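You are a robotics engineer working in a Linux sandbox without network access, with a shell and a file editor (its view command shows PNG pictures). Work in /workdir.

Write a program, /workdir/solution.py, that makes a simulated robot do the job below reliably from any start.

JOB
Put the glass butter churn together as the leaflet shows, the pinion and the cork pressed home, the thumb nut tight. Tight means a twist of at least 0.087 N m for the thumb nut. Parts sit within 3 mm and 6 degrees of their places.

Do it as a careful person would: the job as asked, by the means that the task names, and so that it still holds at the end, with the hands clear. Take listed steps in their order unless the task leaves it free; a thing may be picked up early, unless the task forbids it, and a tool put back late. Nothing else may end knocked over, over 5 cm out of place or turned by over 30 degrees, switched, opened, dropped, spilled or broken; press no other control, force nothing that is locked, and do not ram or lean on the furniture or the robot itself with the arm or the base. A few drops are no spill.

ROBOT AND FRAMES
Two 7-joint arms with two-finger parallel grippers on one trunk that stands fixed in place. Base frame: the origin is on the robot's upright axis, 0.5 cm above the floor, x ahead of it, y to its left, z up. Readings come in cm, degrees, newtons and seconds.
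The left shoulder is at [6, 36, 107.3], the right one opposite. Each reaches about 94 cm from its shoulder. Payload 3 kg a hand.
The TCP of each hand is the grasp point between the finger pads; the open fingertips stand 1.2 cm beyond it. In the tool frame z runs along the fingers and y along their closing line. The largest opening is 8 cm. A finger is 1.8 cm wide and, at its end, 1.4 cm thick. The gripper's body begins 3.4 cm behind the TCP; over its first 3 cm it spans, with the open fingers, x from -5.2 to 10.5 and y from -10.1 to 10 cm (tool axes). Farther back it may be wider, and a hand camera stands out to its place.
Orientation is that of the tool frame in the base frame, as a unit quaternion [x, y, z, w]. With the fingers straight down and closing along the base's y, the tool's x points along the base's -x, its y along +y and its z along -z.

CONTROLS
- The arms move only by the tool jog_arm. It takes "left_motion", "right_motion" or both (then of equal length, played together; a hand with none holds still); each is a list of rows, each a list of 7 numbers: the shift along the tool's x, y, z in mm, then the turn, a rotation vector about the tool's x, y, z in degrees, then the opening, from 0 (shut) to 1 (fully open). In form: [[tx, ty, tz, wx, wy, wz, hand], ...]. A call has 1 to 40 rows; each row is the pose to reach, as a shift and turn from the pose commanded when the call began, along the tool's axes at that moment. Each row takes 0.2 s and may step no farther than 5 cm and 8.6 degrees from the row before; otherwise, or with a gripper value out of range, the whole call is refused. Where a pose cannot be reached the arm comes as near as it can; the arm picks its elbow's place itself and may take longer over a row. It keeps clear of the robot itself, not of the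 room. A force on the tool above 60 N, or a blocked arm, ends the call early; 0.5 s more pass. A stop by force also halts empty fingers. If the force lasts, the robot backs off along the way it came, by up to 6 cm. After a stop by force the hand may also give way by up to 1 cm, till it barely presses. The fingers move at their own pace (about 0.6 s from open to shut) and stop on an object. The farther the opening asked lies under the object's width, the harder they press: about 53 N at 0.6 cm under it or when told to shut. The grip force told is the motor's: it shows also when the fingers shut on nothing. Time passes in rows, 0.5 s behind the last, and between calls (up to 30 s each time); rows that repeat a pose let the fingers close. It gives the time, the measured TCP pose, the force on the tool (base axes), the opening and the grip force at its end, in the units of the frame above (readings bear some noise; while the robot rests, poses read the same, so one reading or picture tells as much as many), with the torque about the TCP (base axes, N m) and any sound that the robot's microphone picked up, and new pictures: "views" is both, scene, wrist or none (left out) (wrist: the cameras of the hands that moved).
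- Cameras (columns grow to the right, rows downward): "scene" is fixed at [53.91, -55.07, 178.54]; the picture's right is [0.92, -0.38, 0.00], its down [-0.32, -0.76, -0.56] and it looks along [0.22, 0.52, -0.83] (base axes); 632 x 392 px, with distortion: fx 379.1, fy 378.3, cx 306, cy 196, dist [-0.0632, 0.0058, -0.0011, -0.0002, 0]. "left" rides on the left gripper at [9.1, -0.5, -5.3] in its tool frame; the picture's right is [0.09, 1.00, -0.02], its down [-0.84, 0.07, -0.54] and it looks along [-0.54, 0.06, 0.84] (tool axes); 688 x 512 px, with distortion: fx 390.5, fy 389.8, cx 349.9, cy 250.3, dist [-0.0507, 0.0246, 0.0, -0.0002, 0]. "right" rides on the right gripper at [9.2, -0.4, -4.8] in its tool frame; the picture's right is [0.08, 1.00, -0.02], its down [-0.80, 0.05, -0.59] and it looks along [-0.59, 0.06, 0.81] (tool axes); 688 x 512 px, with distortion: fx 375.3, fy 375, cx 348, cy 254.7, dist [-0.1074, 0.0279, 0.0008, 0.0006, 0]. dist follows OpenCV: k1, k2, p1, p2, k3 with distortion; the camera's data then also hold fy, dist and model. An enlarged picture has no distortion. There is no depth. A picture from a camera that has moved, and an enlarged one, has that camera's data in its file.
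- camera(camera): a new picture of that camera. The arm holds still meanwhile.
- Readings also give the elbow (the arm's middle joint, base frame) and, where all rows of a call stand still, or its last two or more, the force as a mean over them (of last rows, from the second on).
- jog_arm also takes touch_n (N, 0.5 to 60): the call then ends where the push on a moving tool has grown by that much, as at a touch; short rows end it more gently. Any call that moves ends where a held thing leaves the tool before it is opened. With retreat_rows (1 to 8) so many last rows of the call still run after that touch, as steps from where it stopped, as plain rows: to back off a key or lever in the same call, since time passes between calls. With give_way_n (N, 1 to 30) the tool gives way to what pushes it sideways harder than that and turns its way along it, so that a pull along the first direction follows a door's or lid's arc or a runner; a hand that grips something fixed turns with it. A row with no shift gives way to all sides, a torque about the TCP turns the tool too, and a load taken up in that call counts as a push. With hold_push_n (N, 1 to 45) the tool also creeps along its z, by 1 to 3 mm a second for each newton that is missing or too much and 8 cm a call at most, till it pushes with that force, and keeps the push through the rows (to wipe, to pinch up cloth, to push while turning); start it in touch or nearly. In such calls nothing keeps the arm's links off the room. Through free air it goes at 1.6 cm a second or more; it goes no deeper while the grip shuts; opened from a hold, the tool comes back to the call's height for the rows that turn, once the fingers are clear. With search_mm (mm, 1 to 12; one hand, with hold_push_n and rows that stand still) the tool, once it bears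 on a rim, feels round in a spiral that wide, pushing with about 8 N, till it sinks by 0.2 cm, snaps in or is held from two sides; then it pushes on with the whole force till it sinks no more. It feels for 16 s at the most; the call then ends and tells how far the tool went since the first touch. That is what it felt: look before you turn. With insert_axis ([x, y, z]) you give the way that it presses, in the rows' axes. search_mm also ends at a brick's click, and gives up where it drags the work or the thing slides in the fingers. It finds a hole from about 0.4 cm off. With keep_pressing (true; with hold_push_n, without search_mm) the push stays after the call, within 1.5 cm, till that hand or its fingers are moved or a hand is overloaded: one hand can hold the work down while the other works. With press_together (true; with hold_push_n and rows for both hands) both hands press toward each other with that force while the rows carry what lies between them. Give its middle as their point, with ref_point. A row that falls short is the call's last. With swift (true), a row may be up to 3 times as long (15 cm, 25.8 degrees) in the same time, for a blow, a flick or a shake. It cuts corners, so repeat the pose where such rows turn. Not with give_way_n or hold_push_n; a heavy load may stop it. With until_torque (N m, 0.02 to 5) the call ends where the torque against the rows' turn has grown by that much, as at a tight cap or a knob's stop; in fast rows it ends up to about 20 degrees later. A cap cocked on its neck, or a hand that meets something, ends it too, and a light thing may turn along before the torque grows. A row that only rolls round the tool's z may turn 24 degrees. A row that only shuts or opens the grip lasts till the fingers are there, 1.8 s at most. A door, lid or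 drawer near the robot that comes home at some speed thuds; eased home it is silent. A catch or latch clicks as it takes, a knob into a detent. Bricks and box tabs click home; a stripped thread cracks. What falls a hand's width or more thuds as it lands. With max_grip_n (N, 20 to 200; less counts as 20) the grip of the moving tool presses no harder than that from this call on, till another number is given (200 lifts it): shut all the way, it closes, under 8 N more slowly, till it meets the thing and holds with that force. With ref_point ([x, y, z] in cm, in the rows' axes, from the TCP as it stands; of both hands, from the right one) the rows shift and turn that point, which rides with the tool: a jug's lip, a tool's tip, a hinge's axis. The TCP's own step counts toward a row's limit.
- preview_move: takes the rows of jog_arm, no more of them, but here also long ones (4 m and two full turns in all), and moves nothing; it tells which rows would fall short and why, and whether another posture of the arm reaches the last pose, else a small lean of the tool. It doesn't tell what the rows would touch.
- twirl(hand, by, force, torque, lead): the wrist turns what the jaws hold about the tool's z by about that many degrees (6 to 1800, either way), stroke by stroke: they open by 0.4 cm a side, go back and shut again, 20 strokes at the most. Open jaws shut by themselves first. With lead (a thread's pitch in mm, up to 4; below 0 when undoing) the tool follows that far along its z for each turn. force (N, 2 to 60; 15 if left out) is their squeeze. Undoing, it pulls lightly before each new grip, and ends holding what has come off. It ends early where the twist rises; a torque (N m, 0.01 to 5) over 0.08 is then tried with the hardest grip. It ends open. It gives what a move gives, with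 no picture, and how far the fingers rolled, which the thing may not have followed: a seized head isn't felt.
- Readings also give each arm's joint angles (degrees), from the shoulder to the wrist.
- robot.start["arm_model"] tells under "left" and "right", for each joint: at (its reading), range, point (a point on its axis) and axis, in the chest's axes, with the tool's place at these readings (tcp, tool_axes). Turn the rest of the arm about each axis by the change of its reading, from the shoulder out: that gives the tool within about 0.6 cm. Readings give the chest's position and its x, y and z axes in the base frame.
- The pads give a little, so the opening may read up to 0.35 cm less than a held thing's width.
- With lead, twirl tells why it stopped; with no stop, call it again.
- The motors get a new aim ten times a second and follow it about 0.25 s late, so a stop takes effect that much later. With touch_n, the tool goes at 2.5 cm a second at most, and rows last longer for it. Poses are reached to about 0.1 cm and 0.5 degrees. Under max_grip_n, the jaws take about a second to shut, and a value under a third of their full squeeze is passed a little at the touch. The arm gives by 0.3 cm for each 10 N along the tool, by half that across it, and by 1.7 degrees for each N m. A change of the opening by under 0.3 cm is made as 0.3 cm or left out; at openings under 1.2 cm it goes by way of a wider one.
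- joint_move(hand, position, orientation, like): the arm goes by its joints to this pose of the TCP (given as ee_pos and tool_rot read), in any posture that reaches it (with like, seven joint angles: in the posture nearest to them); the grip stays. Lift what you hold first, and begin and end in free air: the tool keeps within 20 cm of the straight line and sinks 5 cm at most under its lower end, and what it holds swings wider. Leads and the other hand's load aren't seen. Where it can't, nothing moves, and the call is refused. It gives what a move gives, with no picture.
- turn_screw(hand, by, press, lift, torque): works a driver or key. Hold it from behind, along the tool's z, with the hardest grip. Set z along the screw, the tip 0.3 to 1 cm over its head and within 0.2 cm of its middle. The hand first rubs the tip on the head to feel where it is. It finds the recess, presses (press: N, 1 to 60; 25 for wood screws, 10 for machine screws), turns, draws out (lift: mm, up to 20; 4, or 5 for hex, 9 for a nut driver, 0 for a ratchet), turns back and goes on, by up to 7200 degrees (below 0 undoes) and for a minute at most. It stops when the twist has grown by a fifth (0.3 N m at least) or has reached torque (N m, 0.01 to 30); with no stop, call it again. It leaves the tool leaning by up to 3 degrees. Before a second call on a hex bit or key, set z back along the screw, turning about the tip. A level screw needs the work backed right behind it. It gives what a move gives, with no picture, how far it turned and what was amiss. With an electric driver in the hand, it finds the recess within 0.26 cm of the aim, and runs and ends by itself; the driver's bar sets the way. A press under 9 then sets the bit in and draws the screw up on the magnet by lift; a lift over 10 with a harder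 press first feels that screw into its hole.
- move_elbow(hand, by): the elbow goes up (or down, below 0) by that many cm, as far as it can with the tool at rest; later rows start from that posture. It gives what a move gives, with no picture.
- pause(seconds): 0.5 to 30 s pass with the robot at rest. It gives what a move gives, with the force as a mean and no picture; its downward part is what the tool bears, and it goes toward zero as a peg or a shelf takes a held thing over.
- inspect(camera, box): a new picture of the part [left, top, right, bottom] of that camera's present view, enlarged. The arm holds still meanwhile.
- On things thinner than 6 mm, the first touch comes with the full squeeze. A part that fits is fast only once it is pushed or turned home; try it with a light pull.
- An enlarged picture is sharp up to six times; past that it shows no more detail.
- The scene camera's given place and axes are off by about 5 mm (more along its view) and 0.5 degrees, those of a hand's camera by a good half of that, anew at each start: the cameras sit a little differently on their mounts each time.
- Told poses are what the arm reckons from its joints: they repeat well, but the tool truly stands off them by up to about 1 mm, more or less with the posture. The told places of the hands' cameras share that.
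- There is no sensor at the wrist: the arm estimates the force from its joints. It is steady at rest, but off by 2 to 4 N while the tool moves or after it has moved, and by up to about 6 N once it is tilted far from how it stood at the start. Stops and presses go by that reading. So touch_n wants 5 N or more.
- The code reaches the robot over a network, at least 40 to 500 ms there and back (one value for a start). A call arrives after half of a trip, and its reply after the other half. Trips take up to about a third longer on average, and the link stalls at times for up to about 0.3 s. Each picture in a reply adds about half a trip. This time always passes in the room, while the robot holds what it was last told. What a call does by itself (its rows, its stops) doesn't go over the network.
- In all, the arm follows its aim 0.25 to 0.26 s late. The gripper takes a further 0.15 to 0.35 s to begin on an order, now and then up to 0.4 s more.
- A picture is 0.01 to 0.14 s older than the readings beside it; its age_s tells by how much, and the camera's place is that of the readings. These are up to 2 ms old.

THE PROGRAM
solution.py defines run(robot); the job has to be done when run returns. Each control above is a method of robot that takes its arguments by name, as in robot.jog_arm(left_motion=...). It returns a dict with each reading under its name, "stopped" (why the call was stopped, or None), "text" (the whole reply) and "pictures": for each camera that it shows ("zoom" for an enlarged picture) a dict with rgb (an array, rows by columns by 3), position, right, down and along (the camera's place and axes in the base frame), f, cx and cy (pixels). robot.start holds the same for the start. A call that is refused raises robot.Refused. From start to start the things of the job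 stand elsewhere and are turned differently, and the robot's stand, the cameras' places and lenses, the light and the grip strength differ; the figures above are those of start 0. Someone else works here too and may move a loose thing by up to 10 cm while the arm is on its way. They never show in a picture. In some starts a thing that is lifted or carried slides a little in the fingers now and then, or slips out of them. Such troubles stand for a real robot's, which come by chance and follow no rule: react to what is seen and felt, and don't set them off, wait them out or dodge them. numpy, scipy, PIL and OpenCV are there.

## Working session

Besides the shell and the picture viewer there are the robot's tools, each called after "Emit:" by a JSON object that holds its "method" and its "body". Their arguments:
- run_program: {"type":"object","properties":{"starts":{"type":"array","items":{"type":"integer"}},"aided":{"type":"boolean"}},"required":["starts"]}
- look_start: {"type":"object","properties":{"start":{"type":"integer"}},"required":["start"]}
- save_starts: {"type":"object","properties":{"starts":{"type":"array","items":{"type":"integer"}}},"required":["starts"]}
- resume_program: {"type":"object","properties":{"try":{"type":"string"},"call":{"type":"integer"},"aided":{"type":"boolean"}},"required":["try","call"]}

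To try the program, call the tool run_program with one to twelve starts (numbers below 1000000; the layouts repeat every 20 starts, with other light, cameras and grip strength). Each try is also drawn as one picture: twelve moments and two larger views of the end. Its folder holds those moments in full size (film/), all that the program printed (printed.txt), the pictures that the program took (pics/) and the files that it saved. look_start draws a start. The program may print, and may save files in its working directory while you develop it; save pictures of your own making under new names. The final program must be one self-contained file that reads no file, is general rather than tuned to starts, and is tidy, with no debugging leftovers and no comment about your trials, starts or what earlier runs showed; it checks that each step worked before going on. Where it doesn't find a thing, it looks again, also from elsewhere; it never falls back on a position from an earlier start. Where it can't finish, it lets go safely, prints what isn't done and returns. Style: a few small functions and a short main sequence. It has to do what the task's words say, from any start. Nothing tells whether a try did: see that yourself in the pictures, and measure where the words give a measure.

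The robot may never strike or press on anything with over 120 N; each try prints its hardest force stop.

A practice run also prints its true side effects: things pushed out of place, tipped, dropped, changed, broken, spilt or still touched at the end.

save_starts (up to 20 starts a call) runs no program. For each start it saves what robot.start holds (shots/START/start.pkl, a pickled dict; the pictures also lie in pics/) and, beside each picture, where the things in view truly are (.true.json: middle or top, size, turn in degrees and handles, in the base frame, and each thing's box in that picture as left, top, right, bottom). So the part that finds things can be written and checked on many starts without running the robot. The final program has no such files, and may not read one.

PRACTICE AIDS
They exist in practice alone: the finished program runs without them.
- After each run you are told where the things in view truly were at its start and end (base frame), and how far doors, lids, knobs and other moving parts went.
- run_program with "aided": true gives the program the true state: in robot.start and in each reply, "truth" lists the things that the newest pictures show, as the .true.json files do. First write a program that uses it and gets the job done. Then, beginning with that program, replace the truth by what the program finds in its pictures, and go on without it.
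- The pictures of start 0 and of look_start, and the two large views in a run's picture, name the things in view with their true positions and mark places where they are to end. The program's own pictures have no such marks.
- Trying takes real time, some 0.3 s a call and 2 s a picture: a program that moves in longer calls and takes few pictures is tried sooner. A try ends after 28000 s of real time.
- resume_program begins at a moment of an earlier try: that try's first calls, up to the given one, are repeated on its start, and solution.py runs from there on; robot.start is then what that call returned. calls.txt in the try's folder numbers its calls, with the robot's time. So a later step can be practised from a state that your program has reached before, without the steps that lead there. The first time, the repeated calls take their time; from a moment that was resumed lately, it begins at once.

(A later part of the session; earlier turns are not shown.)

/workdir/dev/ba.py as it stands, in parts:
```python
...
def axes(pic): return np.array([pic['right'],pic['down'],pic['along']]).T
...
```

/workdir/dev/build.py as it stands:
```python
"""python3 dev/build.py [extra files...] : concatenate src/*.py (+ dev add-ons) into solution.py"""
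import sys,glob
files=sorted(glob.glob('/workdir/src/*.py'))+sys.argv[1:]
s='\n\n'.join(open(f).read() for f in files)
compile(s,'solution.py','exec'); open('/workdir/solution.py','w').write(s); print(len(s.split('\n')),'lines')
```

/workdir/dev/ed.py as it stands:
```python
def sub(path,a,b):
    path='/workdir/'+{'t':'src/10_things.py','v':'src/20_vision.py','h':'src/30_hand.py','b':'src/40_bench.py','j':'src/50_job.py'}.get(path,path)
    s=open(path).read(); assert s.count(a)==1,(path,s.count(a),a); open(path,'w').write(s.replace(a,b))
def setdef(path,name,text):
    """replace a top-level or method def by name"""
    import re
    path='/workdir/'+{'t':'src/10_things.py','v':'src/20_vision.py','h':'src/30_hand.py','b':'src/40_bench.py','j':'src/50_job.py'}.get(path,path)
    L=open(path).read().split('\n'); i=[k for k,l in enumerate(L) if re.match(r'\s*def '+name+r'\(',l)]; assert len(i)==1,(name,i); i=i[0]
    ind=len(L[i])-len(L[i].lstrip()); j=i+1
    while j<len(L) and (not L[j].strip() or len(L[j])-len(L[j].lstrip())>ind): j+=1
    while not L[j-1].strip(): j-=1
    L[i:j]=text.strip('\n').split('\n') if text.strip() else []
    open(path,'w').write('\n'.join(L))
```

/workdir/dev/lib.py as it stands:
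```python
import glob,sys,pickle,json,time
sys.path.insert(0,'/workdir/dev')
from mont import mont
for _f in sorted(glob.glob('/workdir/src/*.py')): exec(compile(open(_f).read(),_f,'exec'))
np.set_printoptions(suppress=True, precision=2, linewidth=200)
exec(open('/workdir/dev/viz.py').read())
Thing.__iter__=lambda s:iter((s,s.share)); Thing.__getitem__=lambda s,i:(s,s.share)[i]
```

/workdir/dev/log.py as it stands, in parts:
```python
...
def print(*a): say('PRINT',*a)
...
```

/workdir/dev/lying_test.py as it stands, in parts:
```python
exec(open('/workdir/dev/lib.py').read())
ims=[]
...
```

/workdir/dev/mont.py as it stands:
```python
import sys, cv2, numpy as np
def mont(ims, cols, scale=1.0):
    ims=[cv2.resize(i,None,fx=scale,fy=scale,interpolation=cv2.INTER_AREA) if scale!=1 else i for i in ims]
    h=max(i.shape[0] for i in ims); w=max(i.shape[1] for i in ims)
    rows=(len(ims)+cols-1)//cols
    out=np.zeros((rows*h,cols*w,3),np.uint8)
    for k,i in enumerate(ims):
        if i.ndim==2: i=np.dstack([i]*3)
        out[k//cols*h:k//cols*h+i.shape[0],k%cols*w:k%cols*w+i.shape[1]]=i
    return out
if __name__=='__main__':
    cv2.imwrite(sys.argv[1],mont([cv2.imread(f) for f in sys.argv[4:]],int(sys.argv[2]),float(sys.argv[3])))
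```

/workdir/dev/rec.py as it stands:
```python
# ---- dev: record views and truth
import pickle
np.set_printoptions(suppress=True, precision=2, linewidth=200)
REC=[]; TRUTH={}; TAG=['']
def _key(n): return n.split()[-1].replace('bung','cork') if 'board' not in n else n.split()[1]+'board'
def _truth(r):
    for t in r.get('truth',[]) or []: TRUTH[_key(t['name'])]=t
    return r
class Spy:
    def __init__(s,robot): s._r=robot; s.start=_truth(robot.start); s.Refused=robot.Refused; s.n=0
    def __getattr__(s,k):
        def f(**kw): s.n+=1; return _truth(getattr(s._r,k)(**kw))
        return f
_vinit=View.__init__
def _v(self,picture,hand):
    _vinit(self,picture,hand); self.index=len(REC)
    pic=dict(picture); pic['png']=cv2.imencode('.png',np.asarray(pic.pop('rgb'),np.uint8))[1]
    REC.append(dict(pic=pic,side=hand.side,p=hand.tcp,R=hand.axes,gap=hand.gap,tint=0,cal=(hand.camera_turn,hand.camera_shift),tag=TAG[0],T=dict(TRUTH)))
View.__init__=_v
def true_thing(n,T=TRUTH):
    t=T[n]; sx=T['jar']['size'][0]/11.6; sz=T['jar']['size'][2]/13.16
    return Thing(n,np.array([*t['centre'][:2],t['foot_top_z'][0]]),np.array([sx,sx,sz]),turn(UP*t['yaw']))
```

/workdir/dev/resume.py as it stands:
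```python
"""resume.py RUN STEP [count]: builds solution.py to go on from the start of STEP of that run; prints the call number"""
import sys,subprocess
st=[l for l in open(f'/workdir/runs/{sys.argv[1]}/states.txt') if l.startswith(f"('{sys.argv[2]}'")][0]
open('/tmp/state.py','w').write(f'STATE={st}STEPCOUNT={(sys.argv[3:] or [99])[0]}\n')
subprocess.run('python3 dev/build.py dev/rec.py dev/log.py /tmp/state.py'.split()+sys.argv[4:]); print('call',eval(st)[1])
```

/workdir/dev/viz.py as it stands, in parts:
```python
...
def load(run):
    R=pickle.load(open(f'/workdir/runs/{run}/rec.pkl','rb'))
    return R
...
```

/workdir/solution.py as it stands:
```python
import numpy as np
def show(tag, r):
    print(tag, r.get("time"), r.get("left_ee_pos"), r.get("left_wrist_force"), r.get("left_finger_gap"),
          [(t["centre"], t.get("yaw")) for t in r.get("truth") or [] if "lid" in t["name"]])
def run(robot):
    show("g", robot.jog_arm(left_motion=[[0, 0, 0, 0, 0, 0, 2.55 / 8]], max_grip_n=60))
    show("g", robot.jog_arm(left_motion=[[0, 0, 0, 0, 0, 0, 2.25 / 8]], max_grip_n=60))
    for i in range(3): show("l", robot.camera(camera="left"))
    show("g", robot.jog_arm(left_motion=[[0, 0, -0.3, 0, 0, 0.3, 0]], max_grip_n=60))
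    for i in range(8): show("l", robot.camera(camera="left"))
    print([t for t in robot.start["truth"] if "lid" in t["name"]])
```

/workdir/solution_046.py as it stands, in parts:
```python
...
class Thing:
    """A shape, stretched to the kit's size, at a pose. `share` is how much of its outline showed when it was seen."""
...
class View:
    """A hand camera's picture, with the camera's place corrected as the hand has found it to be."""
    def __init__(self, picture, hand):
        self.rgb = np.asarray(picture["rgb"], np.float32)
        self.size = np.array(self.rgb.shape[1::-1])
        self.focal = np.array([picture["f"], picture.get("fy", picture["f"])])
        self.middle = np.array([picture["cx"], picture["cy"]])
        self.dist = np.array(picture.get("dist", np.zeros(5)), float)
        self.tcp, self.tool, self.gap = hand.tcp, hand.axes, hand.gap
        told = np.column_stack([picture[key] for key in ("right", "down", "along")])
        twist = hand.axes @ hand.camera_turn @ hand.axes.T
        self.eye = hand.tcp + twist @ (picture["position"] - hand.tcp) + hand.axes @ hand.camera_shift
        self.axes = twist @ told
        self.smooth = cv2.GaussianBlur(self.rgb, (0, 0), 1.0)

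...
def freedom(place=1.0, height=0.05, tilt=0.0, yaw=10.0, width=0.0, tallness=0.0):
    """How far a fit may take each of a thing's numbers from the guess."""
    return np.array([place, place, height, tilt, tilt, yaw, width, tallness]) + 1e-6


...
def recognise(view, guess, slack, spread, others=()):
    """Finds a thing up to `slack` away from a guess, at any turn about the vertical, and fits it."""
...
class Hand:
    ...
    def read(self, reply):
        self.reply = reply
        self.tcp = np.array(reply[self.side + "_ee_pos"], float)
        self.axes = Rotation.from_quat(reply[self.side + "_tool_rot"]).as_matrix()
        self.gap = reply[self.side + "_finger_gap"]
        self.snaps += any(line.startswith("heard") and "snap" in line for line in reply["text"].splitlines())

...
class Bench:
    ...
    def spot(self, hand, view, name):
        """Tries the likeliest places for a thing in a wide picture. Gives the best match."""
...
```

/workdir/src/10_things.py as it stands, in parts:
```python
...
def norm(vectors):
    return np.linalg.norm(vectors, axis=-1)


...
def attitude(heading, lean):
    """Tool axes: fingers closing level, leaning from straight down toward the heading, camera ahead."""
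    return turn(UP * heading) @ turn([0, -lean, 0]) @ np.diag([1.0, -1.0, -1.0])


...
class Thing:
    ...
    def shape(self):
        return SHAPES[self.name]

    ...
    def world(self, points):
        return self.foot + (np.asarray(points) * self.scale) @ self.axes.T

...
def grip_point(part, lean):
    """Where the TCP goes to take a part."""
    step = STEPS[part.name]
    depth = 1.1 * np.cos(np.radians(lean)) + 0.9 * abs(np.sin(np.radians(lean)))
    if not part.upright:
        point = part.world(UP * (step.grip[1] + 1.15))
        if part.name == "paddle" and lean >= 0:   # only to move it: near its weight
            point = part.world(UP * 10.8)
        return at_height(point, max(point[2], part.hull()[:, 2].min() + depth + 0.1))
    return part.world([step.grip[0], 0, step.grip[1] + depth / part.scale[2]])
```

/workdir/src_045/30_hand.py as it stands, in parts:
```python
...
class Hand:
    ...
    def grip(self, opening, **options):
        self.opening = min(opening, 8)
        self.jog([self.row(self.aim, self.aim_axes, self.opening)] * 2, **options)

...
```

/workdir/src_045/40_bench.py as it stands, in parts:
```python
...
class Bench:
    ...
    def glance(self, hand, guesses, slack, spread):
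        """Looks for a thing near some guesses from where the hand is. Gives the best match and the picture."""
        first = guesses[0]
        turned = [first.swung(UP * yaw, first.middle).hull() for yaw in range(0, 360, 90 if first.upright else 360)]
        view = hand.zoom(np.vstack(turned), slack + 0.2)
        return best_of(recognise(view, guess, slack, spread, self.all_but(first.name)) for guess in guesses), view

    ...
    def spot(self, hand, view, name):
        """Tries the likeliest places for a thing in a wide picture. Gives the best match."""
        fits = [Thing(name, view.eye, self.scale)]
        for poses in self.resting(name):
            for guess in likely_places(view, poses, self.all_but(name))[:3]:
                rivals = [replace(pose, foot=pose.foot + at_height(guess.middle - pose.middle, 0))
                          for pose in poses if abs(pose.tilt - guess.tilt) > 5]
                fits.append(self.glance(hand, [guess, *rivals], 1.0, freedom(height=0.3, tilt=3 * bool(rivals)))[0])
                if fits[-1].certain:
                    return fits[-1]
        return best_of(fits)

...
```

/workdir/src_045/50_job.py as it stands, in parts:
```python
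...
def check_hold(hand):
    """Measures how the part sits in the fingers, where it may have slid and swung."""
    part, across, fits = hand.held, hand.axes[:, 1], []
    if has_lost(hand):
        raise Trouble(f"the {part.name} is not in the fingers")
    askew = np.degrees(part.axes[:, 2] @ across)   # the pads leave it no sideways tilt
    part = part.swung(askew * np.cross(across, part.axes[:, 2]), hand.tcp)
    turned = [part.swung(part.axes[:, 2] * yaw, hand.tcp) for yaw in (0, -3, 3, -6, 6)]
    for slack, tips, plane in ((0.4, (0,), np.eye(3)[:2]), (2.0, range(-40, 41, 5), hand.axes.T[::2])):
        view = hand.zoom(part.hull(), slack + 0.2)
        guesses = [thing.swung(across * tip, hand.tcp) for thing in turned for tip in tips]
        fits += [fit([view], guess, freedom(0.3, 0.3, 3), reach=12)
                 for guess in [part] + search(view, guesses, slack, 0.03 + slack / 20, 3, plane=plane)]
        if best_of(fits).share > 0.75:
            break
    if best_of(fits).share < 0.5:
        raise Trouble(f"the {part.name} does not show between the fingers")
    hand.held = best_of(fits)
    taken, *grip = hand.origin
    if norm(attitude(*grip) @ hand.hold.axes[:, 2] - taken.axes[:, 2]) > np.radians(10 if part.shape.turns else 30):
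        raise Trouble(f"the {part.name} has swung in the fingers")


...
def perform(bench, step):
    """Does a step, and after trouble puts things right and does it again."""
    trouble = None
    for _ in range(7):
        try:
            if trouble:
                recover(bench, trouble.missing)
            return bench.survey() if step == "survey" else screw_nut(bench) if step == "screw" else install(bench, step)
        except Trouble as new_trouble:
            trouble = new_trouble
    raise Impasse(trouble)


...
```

Emit:
{"method": "resume_program", "body": {"try": "046_start136", "call": 76, "aided": true}}

```text
start 136: the program ran to its end; ended at 115 s after 14 calls; force stops 0; side effects: churn lid is still touched; picture: runs/054_start136/film.png
truly, at the start (base frame, cm): butter churn jar middle [67.9, -10.9, 101.8], turned -161.0 degrees; churn paddle middle [73.4, 20.7, 104.7], turned -81.0 degrees; churn lid middle [65.8, 8.5, 99.0], turned -146.0 degrees; crank wheel middle [68.8, -34.2, 100.4], turned 158.0 degrees; steel washer middle [73.1, -42.5, 97.1], turned 8.0 degrees; cork bung middle [70.3, -24.2, 97.3], turned 8.0 degrees; brass pinion middle [62.1, -25.7, 96.8], turned 168.0 degrees; thumb nut middle [64.0, -45.5, 96.8], turned 84.0 degrees; churn lid board middle [70.0, 13.9, 96.6], turned -101.0 degrees
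truly, at the end (base frame, cm): butter churn jar middle [67.8, -10.9, 101.8], turned -161.0 degrees; churn paddle middle [67.8, -10.8, 104.7], turned -106.0 degrees; churn lid middle [65.6, 8.5, 99.1], turned -153.0 degrees; crank wheel middle [68.8, -34.2, 100.4], turned 158.0 degrees; steel washer middle [73.1, -42.5, 97.1], turned 8.0 degrees; cork bung middle [70.3, -24.2, 97.3], turned 8.0 degrees; brass pinion middle [62.1, -25.7, 96.8], turned 168.0 degrees; thumb nut middle [64.0, -45.5, 96.8], turned 84.0 degrees; churn lid board middle [71.4, 20.6, 96.6], turned -106.0 degrees; breakfast bowl middle [92.2, 4.5, 98.7], turned -7.0 degrees; churn gear board middle [67.0, -34.6, 95.9], turned -82.0 degrees; lettuce heart middle [94.7, 35.9, 97.5], turned -7.0 degrees; apple ring middle [85.0, -29.4, 95.1], turned -7.0 degrees; apple ring middle [84.6, -37.2, 95.2], turned -7.0 degrees; salad tray middle [95.4, 41.0, 95.7], turned -97.0 degrees; apple ring middle [84.3, -45.1, 95.1], turned -7.0 degrees
g 107.4 [65.8, 8.49, 98.85] [0.8, -0.1, 1.7] 2.58 [([65.8, 8.5, 99.0], -146.0), ([70.0, 13.9, 96.6], -102.0)]
g 108.9 [65.8, 8.49, 98.85] [0.5, -0.2, 1.8] 2.28 [([65.8, 8.5, 99.0], -146.0), ([70.0, 13.9, 96.6], -102.0)]
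l None None None None [([65.8, 8.5, 99.0], -146.0), ([70.0, 13.9, 96.6], -102.0)]
l None None None None [([65.8, 8.5, 99.0], -146.0), ([70.0, 13.9, 96.6], -102.0)]
l None None None None [([65.8, 8.5, 99.0], -146.0), ([70.0, 13.9, 96.6], -102.0)]
g 112.1 [65.76, 8.48, 98.89] [0.8, -0.1, 0.4] 2.14 [([65.6, 8.5, 99.1], -153.0), ([71.4, 20.6, 96.6], -106.0)]
l None None None None [([65.6, 8.5, 99.1], -153.0), ([71.4, 20.6, 96.6], -106.0)]
l None None None None [([65.6, 8.5, 99.1], -153.0), ([71.4, 20.6, 96.6], -106.0)]
l None None None None [([65.6, 8.5, 99.1], -153.0), ([71.4, 20.6, 96.6], -106.0)]
l None None None None [([65.6, 8.5, 99.1], -153.0), ([71.4, 20.6, 96.6], -106.0)]
l None None None None [([65.6, 8.5, 99.1], -153.0), ([71.4, 20.6, 96.6], -106.0)]
l None None None None [([65.6, 8.5, 99.1], -153.0), ([71.4, 20.6, 96.6], -106.0)]
l None None None None [([65.6, 8.5, 99.1], -153.0), ([71.4, 20.6, 96.6], -106.0)]
l None None None None [([65.6, 8.5, 99.1], -153.0), ([71.4, 20.6, 96.6], -106.0)]
[{'name': 'churn lid', 'centre': [65.8, 8.5, 99.0], 'size': [11.1, 11.1, 6.2], 'yaw': -146.0, 'tilt': 0, 'foot_top_z': [95.9, 102.0]}, {'name': 'churn lid board', 'centre': [70.0, 13.9, 96.6], 'size': [26.3, 19.5, 3.7], 'yaw': -102.0, 'tilt': 0, 'foot_top_z': [94.8, 98.5]}]
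```

```bash
cd /workdir && cp solution_046.py solution.py
cat > dev/lid136.py <<'E'
exec(open('/workdir/dev/lib.py').read())
from types import SimpleNamespace as NS
from PIL import Image
def pv(p):
    d=json.load(open(p[:-4]+'.json')); d['rgb']=np.array(Image.open(p).convert('RGB')); d['position']=np.array(d['position'])
    C=np.column_stack([d[k] for k in('right','down','along')]); M=np.array([[0.09,1,-0.02],[-0.84,0.07,-0.54],[-0.54,0.06,0.84]]).T
    R=Rotation.from_matrix(C@np.linalg.inv(M)).as_matrix()
    return View(d,NS(tcp=d['position']-R@[9.1,-.5,-5.3],axes=R,gap=3.4,camera_turn=np.eye(3),camera_shift=np.zeros(3)))
sc=np.array([11.1/11.4,11.1/11.4,1.065])
ps=sorted(glob.glob('/workdir/runs/046_start136/pics/*.png'))
wide=[i for i,p in enumerate(ps) if p.endswith('left.png') and p[-12:-9]>'112']
for p in [p for p in ps if '111_zoom' in p]+[ps[i+1] for i in wide[:7]]:
    v=pv(p); g=Thing('lid',np.array([65.5,7.9,95.87]),sc); o=[]
    for sp in (freedom(height=.3),freedom(height=.2,tilt=2),freedom(height=.3,tilt=3),freedom(height=.5,tilt=5)):
        t=recognise(v,replace(g),1.0,sp); o.append(f'q{t.share:.2f} t{t.tilt:.1f} y{t.yaw:.0f} z{t.foot[2]:.2f}')
    print(p[-12:],*o,sep=' | ')
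E
python3 dev/lid136.py
```

```text
111_zoom.png | q0.43 t0.0 y15 z95.80 | q0.46 t1.0 y15 z95.80 | q0.45 t1.3 y15 z95.79 | q0.43 t1.5 y6 z95.60
117_zoom.png | q0.50 t0.0 y7 z95.43 | q0.90 t9.5 y12 z95.74 | q0.90 t9.5 y12 z95.74 | q0.89 t9.5 y12 z95.74
130_zoom.png | q0.52 t0.0 y13 z95.92 | q0.94 t9.4 y12 z95.67 | q0.94 t9.5 y12 z95.67 | q0.94 t9.5 y12 z95.68
142_zoom.png | q0.58 t0.0 y10 z95.78 | q0.88 t9.5 y12 z95.78 | q0.88 t9.5 y12 z95.78 | q0.88 t9.5 y12 z95.78
155_zoom.png | q0.57 t0.0 y9 z95.76 | q0.56 t3.2 y9 z95.63 | q0.64 t5.2 y10 z95.79 | q0.65 t5.4 y13 z95.38
168_zoom.png | q0.55 t0.0 y13 z95.44 | q0.66 t5.3 y14 z95.65 | q0.66 t6.5 y13 z95.70 | q0.72 t7.2 y13 z95.71
180_zoom.png | q0.52 t0.0 y10 z95.75 | q0.59 t2.2 y10 z95.77 | q0.60 t3.3 y11 z95.78 | q0.59 t3.4 y11 z95.78
192_zoom.png | q0.55 t0.0 y11 z95.69 | q0.55 t0.7 y11 z95.55 | q0.55 t0.5 y12 z95.75 | q0.55 t0.5 y11 z95.74
```

```bash
cd /workdir && python3 - <<'E'
exec(open('dev/ed.py').read())
sub('b','''                fits.append(self.glance(hand, [guess, *rivals], 1.0, freedom(height=0.3, tilt=3 * bool(rivals)))[0])
''','''                spread = freedom(height=0.3, tilt=3 * bool(rivals or guess.shape.turns))   # it may lean on an edge
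                fits.append(self.glance(hand, [guess, *rivals], 1.0, spread)[0])
''')
sub('t','''    return part.world([step.grip[0], 0, step.grip[1] + depth / part.scale[2]])''',
'''    if part.name == "lid" and part.tilt > 4:   # its high side is in the fingertips' way
        depth += 2 * np.sin(np.radians(part.tilt))
    return part.world([step.grip[0], 0, step.grip[1] + depth / part.scale[2]])''')
sub('j','''    if norm(attitude(*grip) @ hand.hold.axes[:, 2] - taken.axes[:, 2]) > np.radians(10 if part.shape.turns else 30):
''','''    swing = norm((hand.hold.axes[:, 2] - taken.axes[:, 2] @ attitude(*grip))[::2])
    if swing > np.radians(10 if part.shape.turns else 30):
''')
E
diff -r src src_045 | grep -c '^<'; python3 dev/build.py dev/rec.py dev/log.py; awk 'length>120{print FILENAME":"FNR": "length}' src/*.py
```

```text
11
1535 lines
```

Emit:
{"method": "run_program", "body": {"starts": [136], "aided": true}}

```text
start 136: the program ran to its end; ended at 846 s after 559 calls; force stops 0; side effects: none; picture: runs/055_start136/film.png
truly, at the start (base frame, cm): butter churn jar middle [67.9, -10.9, 101.8], turned -161.0 degrees; churn paddle middle [73.4, 20.7, 104.7], turned -81.0 degrees; churn lid middle [65.8, 8.5, 99.0], turned -146.0 degrees; crank wheel middle [68.8, -34.2, 100.4], turned 158.0 degrees; steel washer middle [73.1, -42.5, 97.1], turned 8.0 degrees; cork bung middle [70.3, -24.2, 97.3], turned 8.0 degrees; brass pinion middle [62.1, -25.7, 96.8], turned 168.0 degrees; thumb nut middle [64.0, -45.5, 96.8], turned 84.0 degrees; churn lid board middle [70.0, 13.9, 96.6], turned -101.0 degrees
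truly, at the end (base frame, cm): butter churn jar middle [67.5, -9.5, 101.8], turned -172.0 degrees; churn paddle middle [67.5, -9.5, 104.7], turned -117.0 degrees; churn lid middle [67.5, -9.5, 111.0], turned -10.0 degrees; crank wheel middle [71.8, -10.1, 114.7], turned -6.0 degrees; cork bung middle [64.7, -9.0, 110.1], turned -22.0 degrees; brass pinion middle [67.5, -9.5, 112.3], turned 123.0 degrees; thumb nut middle [71.7, -10.2, 114.0], turned 69.0 degrees; churn gear board middle [66.9, -34.6, 95.9], turned -82.0 degrees; apple ring middle [84.6, -37.2, 95.2], turned -7.0 degrees; apple ring middle [84.3, -45.1, 95.1], turned -7.0 degrees; apple ring middle [85.0, -29.4, 95.1], turned -7.0 degrees; churn lid board middle [70.0, 13.9, 96.6], turned -102.0 degrees; lettuce heart middle [95.7, 44.5, 97.7], turned -7.0 degrees
truly, parts that move: linen unit top drawer slides from 0 (shut) to 627 (open) mm: 0 at the start, 0 to 0 on the way, 0 at the end; larder cupboard drawer slides from 0 (shut) to 627 (open) mm: 0 at the start, 0 to 0 on the way, 0 at the end; fruit dryer heat dial turns from 0 (shut) to 210 (open) degrees: 0 at the start, 0 to 0 on the way, 0 at the end; fruit dryer top tray slides from 0 (shut) to 180 (open) mm: 0 at the start, 0 to 0 on the way, 0 at the end; fruit dryer middle tray slides from 0 (shut) to 180 (open) mm: 0 at the start, 0 to 0 on the way, 0 at the end; fruit dryer bottom tray slides from 0 (shut) to 180 (open) mm: 0 at the start, 0 to 0 on the way, 0 at the end
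```

```bash
cd /workdir; cat dev/after_drop.py; grep -n "FINAL\|trouble" runs/055_start136/log.txt
```

```text
# dev only: resume at a call where both hands are parked after a drop
_perform2=perform; FIRST=[1]
def perform(bench,name):
    if FIRST:
        FIRST.pop()
        for h in bench.hands.values():
            h.read(h.robot.start); h.heading=0; h.accept_pose(); h.opening=h.gap
        h=bench.working=bench.hands[STEPS[name].side]
        bench.scan(h,name)
    return _perform2(bench,name)
330: 839 #559 FINAL pad 0.0/+0.0/0 lid 0.0/-0.1/0 pin 0.0/-0.1/0 whe 0.2/+0.1/0 was 0.1/+0.1/0 nut 0.1/+0.1/0 cor 0.1/+0.0/0
```

```bash
cd /workdir && python3 dev/resume.py 055_start136 lid 1 dev/after_drop.py
```

```text
1551 lines
call 67
```

Emit:
{"method": "resume_program", "body": {"try": "046_start136", "call": 93, "aided": true}}

```text
start 136: the program ran to its end; ended at 186 s after 35 calls; force stops 0; side effects: churn board a was pushed out of place; picture: runs/056_start136/film.png
truly, at the start (base frame, cm): butter churn jar middle [67.9, -10.9, 101.8], turned -161.0 degrees; churn paddle middle [73.4, 20.7, 104.7], turned -81.0 degrees; churn lid middle [65.8, 8.5, 99.0], turned -146.0 degrees; crank wheel middle [68.8, -34.2, 100.4], turned 158.0 degrees; steel washer middle [73.1, -42.5, 97.1], turned 8.0 degrees; cork bung middle [70.3, -24.2, 97.3], turned 8.0 degrees; brass pinion middle [62.1, -25.7, 96.8], turned 168.0 degrees; thumb nut middle [64.0, -45.5, 96.8], turned 84.0 degrees; churn lid board middle [70.0, 13.9, 96.6], turned -101.0 degrees
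truly, at the end (base frame, cm): butter churn jar middle [67.9, -10.9, 101.8], turned -161.0 degrees; churn paddle middle [67.9, -10.9, 104.7], turned -106.0 degrees; churn lid middle [67.9, -11.0, 111.0], turned 9.0 degrees; crank wheel middle [68.8, -34.2, 100.4], turned 158.0 degrees; steel washer middle [73.1, -42.5, 97.1], turned 8.0 degrees; cork bung middle [70.3, -24.2, 97.3], turned 8.0 degrees; brass pinion middle [62.1, -25.7, 96.8], turned 168.0 degrees; thumb nut middle [64.0, -45.5, 96.8], turned 84.0 degrees; churn gear board middle [67.0, -34.6, 95.9], turned -82.0 degrees; churn lid board middle [71.5, 22.2, 96.6], turned -108.0 degrees; apple ring middle [84.6, -37.2, 95.2], turned -7.0 degrees; lettuce heart middle [95.7, 44.5, 97.7], turned -7.0 degrees; apple ring middle [84.3, -45.1, 95.1], turned -7.0 degrees; apple ring middle [85.0, -29.4, 95.1], turned -7.0 degrees
```

```bash
cd /workdir && cut -c1-190 runs/056_start136/log.txt | head -60
```

```text
   0 #67 > scan   lid
 140 #70  glance lid[65.7   8.1  95.61] y12 t9.5 ERR[0.3  0.6  1.31] y0 t9 v1 (lid q0.92)
 140 #70 > install  lid
 140 #70  is_seated False 
 140 #70  plan 0.17 35 -20.04 -22.03 
 140 #70  plan 0.16 35 -25.04 -22.03 
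 140 #70  > pick   lid -25.04 35
 146 #73   glance lid[65.59  8.03 95.57] y12 t9.5 ERR[0.19 0.53 1.27] y0 t9 v2 (lid q0.95)
 148 #75   glance lid[65.58  8.02 95.57] y12 t9.4 ERR[0.18 0.52 1.27] y0 t9 v3 (lid q0.92)
 148 #75   examine lid[65.58  8.02 95.57] y12 t9.5 ERR[0.18 0.52 1.27] y0 t9 
 152 #78   settle 0.07 1
 155 #81   check_hold  lid[65.52  7.53 97.85] y7 t2.4 ERR[0.02 0.13 0.35] y0 t2 q0.92 v[4] gap 2.24 in hand [-2.05 -0.03  3.12]
 155 #81  > thread_on   lid -22.03
 160 #85   glance paddle[ 67.99 -10.73  96.1 ] y74 t0.4 ERR[0.19 0.07 0.2 ] y-180 t0 v5 (paddle q0.92)
 160 #85   find_entry [ 67.86 -10.79 113.6 ] ('q0.92 v[5]', array([ 67.8 , -10.9 , 113.44]))
 162 #87   check_hold  lid[ 67.91 -10.66 114.17] y10 t2.2 ERR[0.11 0.14 0.27] y-0 t2 q0.91 v[6] gap 2.24 in hand [-2.04 -0.14  3.18]
 166 #91   settle 0.035 2
 174 #94     jog {'touch_n'} row 13 (left hand): touch [ 67.84 -10.92 111.62] f [0.5, -0.1, 3.1] gap 2.22
 174 #94   lower -0.15 
 179 #99  glance lid[ 67.97 -10.99 107.97] y9 t0.4 ERR[0.07 0.01 0.07] y-0 t0 v7 (lid q0.90)
 179 #99  is_seated True SEAT lid [-0.07 -0.18 -0.03] 0.4
 185 #101 rest_at  [ 56.99  47.99 119.84] [-120.0, 55.2, 121.4, 132.0, -59.2, 54.1, -154.2] None
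 185 #102 FINAL pad 0.0/-0.1/0 lid 0.1/-0.1/0 pin 15.8/-15.5/0 whe 24.1/-14.2/0 was 32.2/-15.6/0 nut 36.1/-17.1/0 cor 13.8/-12.8/0
 185 #102 END cpu 4 pics 8
```

```bash
cd /workdir && python3 - <<'E'
exec(open('dev/ed.py').read())
sub('j','''            trouble = new_trouble
''','''            trouble = new_trouble
            print(f"Setback ({step}): {trouble}.")
''')
E
python3 dev/build.py && cp solution.py solution_057.py && rm -rf src_057 && cp -r src src_057 && grep -c -i -E "truth|pickle|open\(" solution.py
```

```text
1416 lines
0
```

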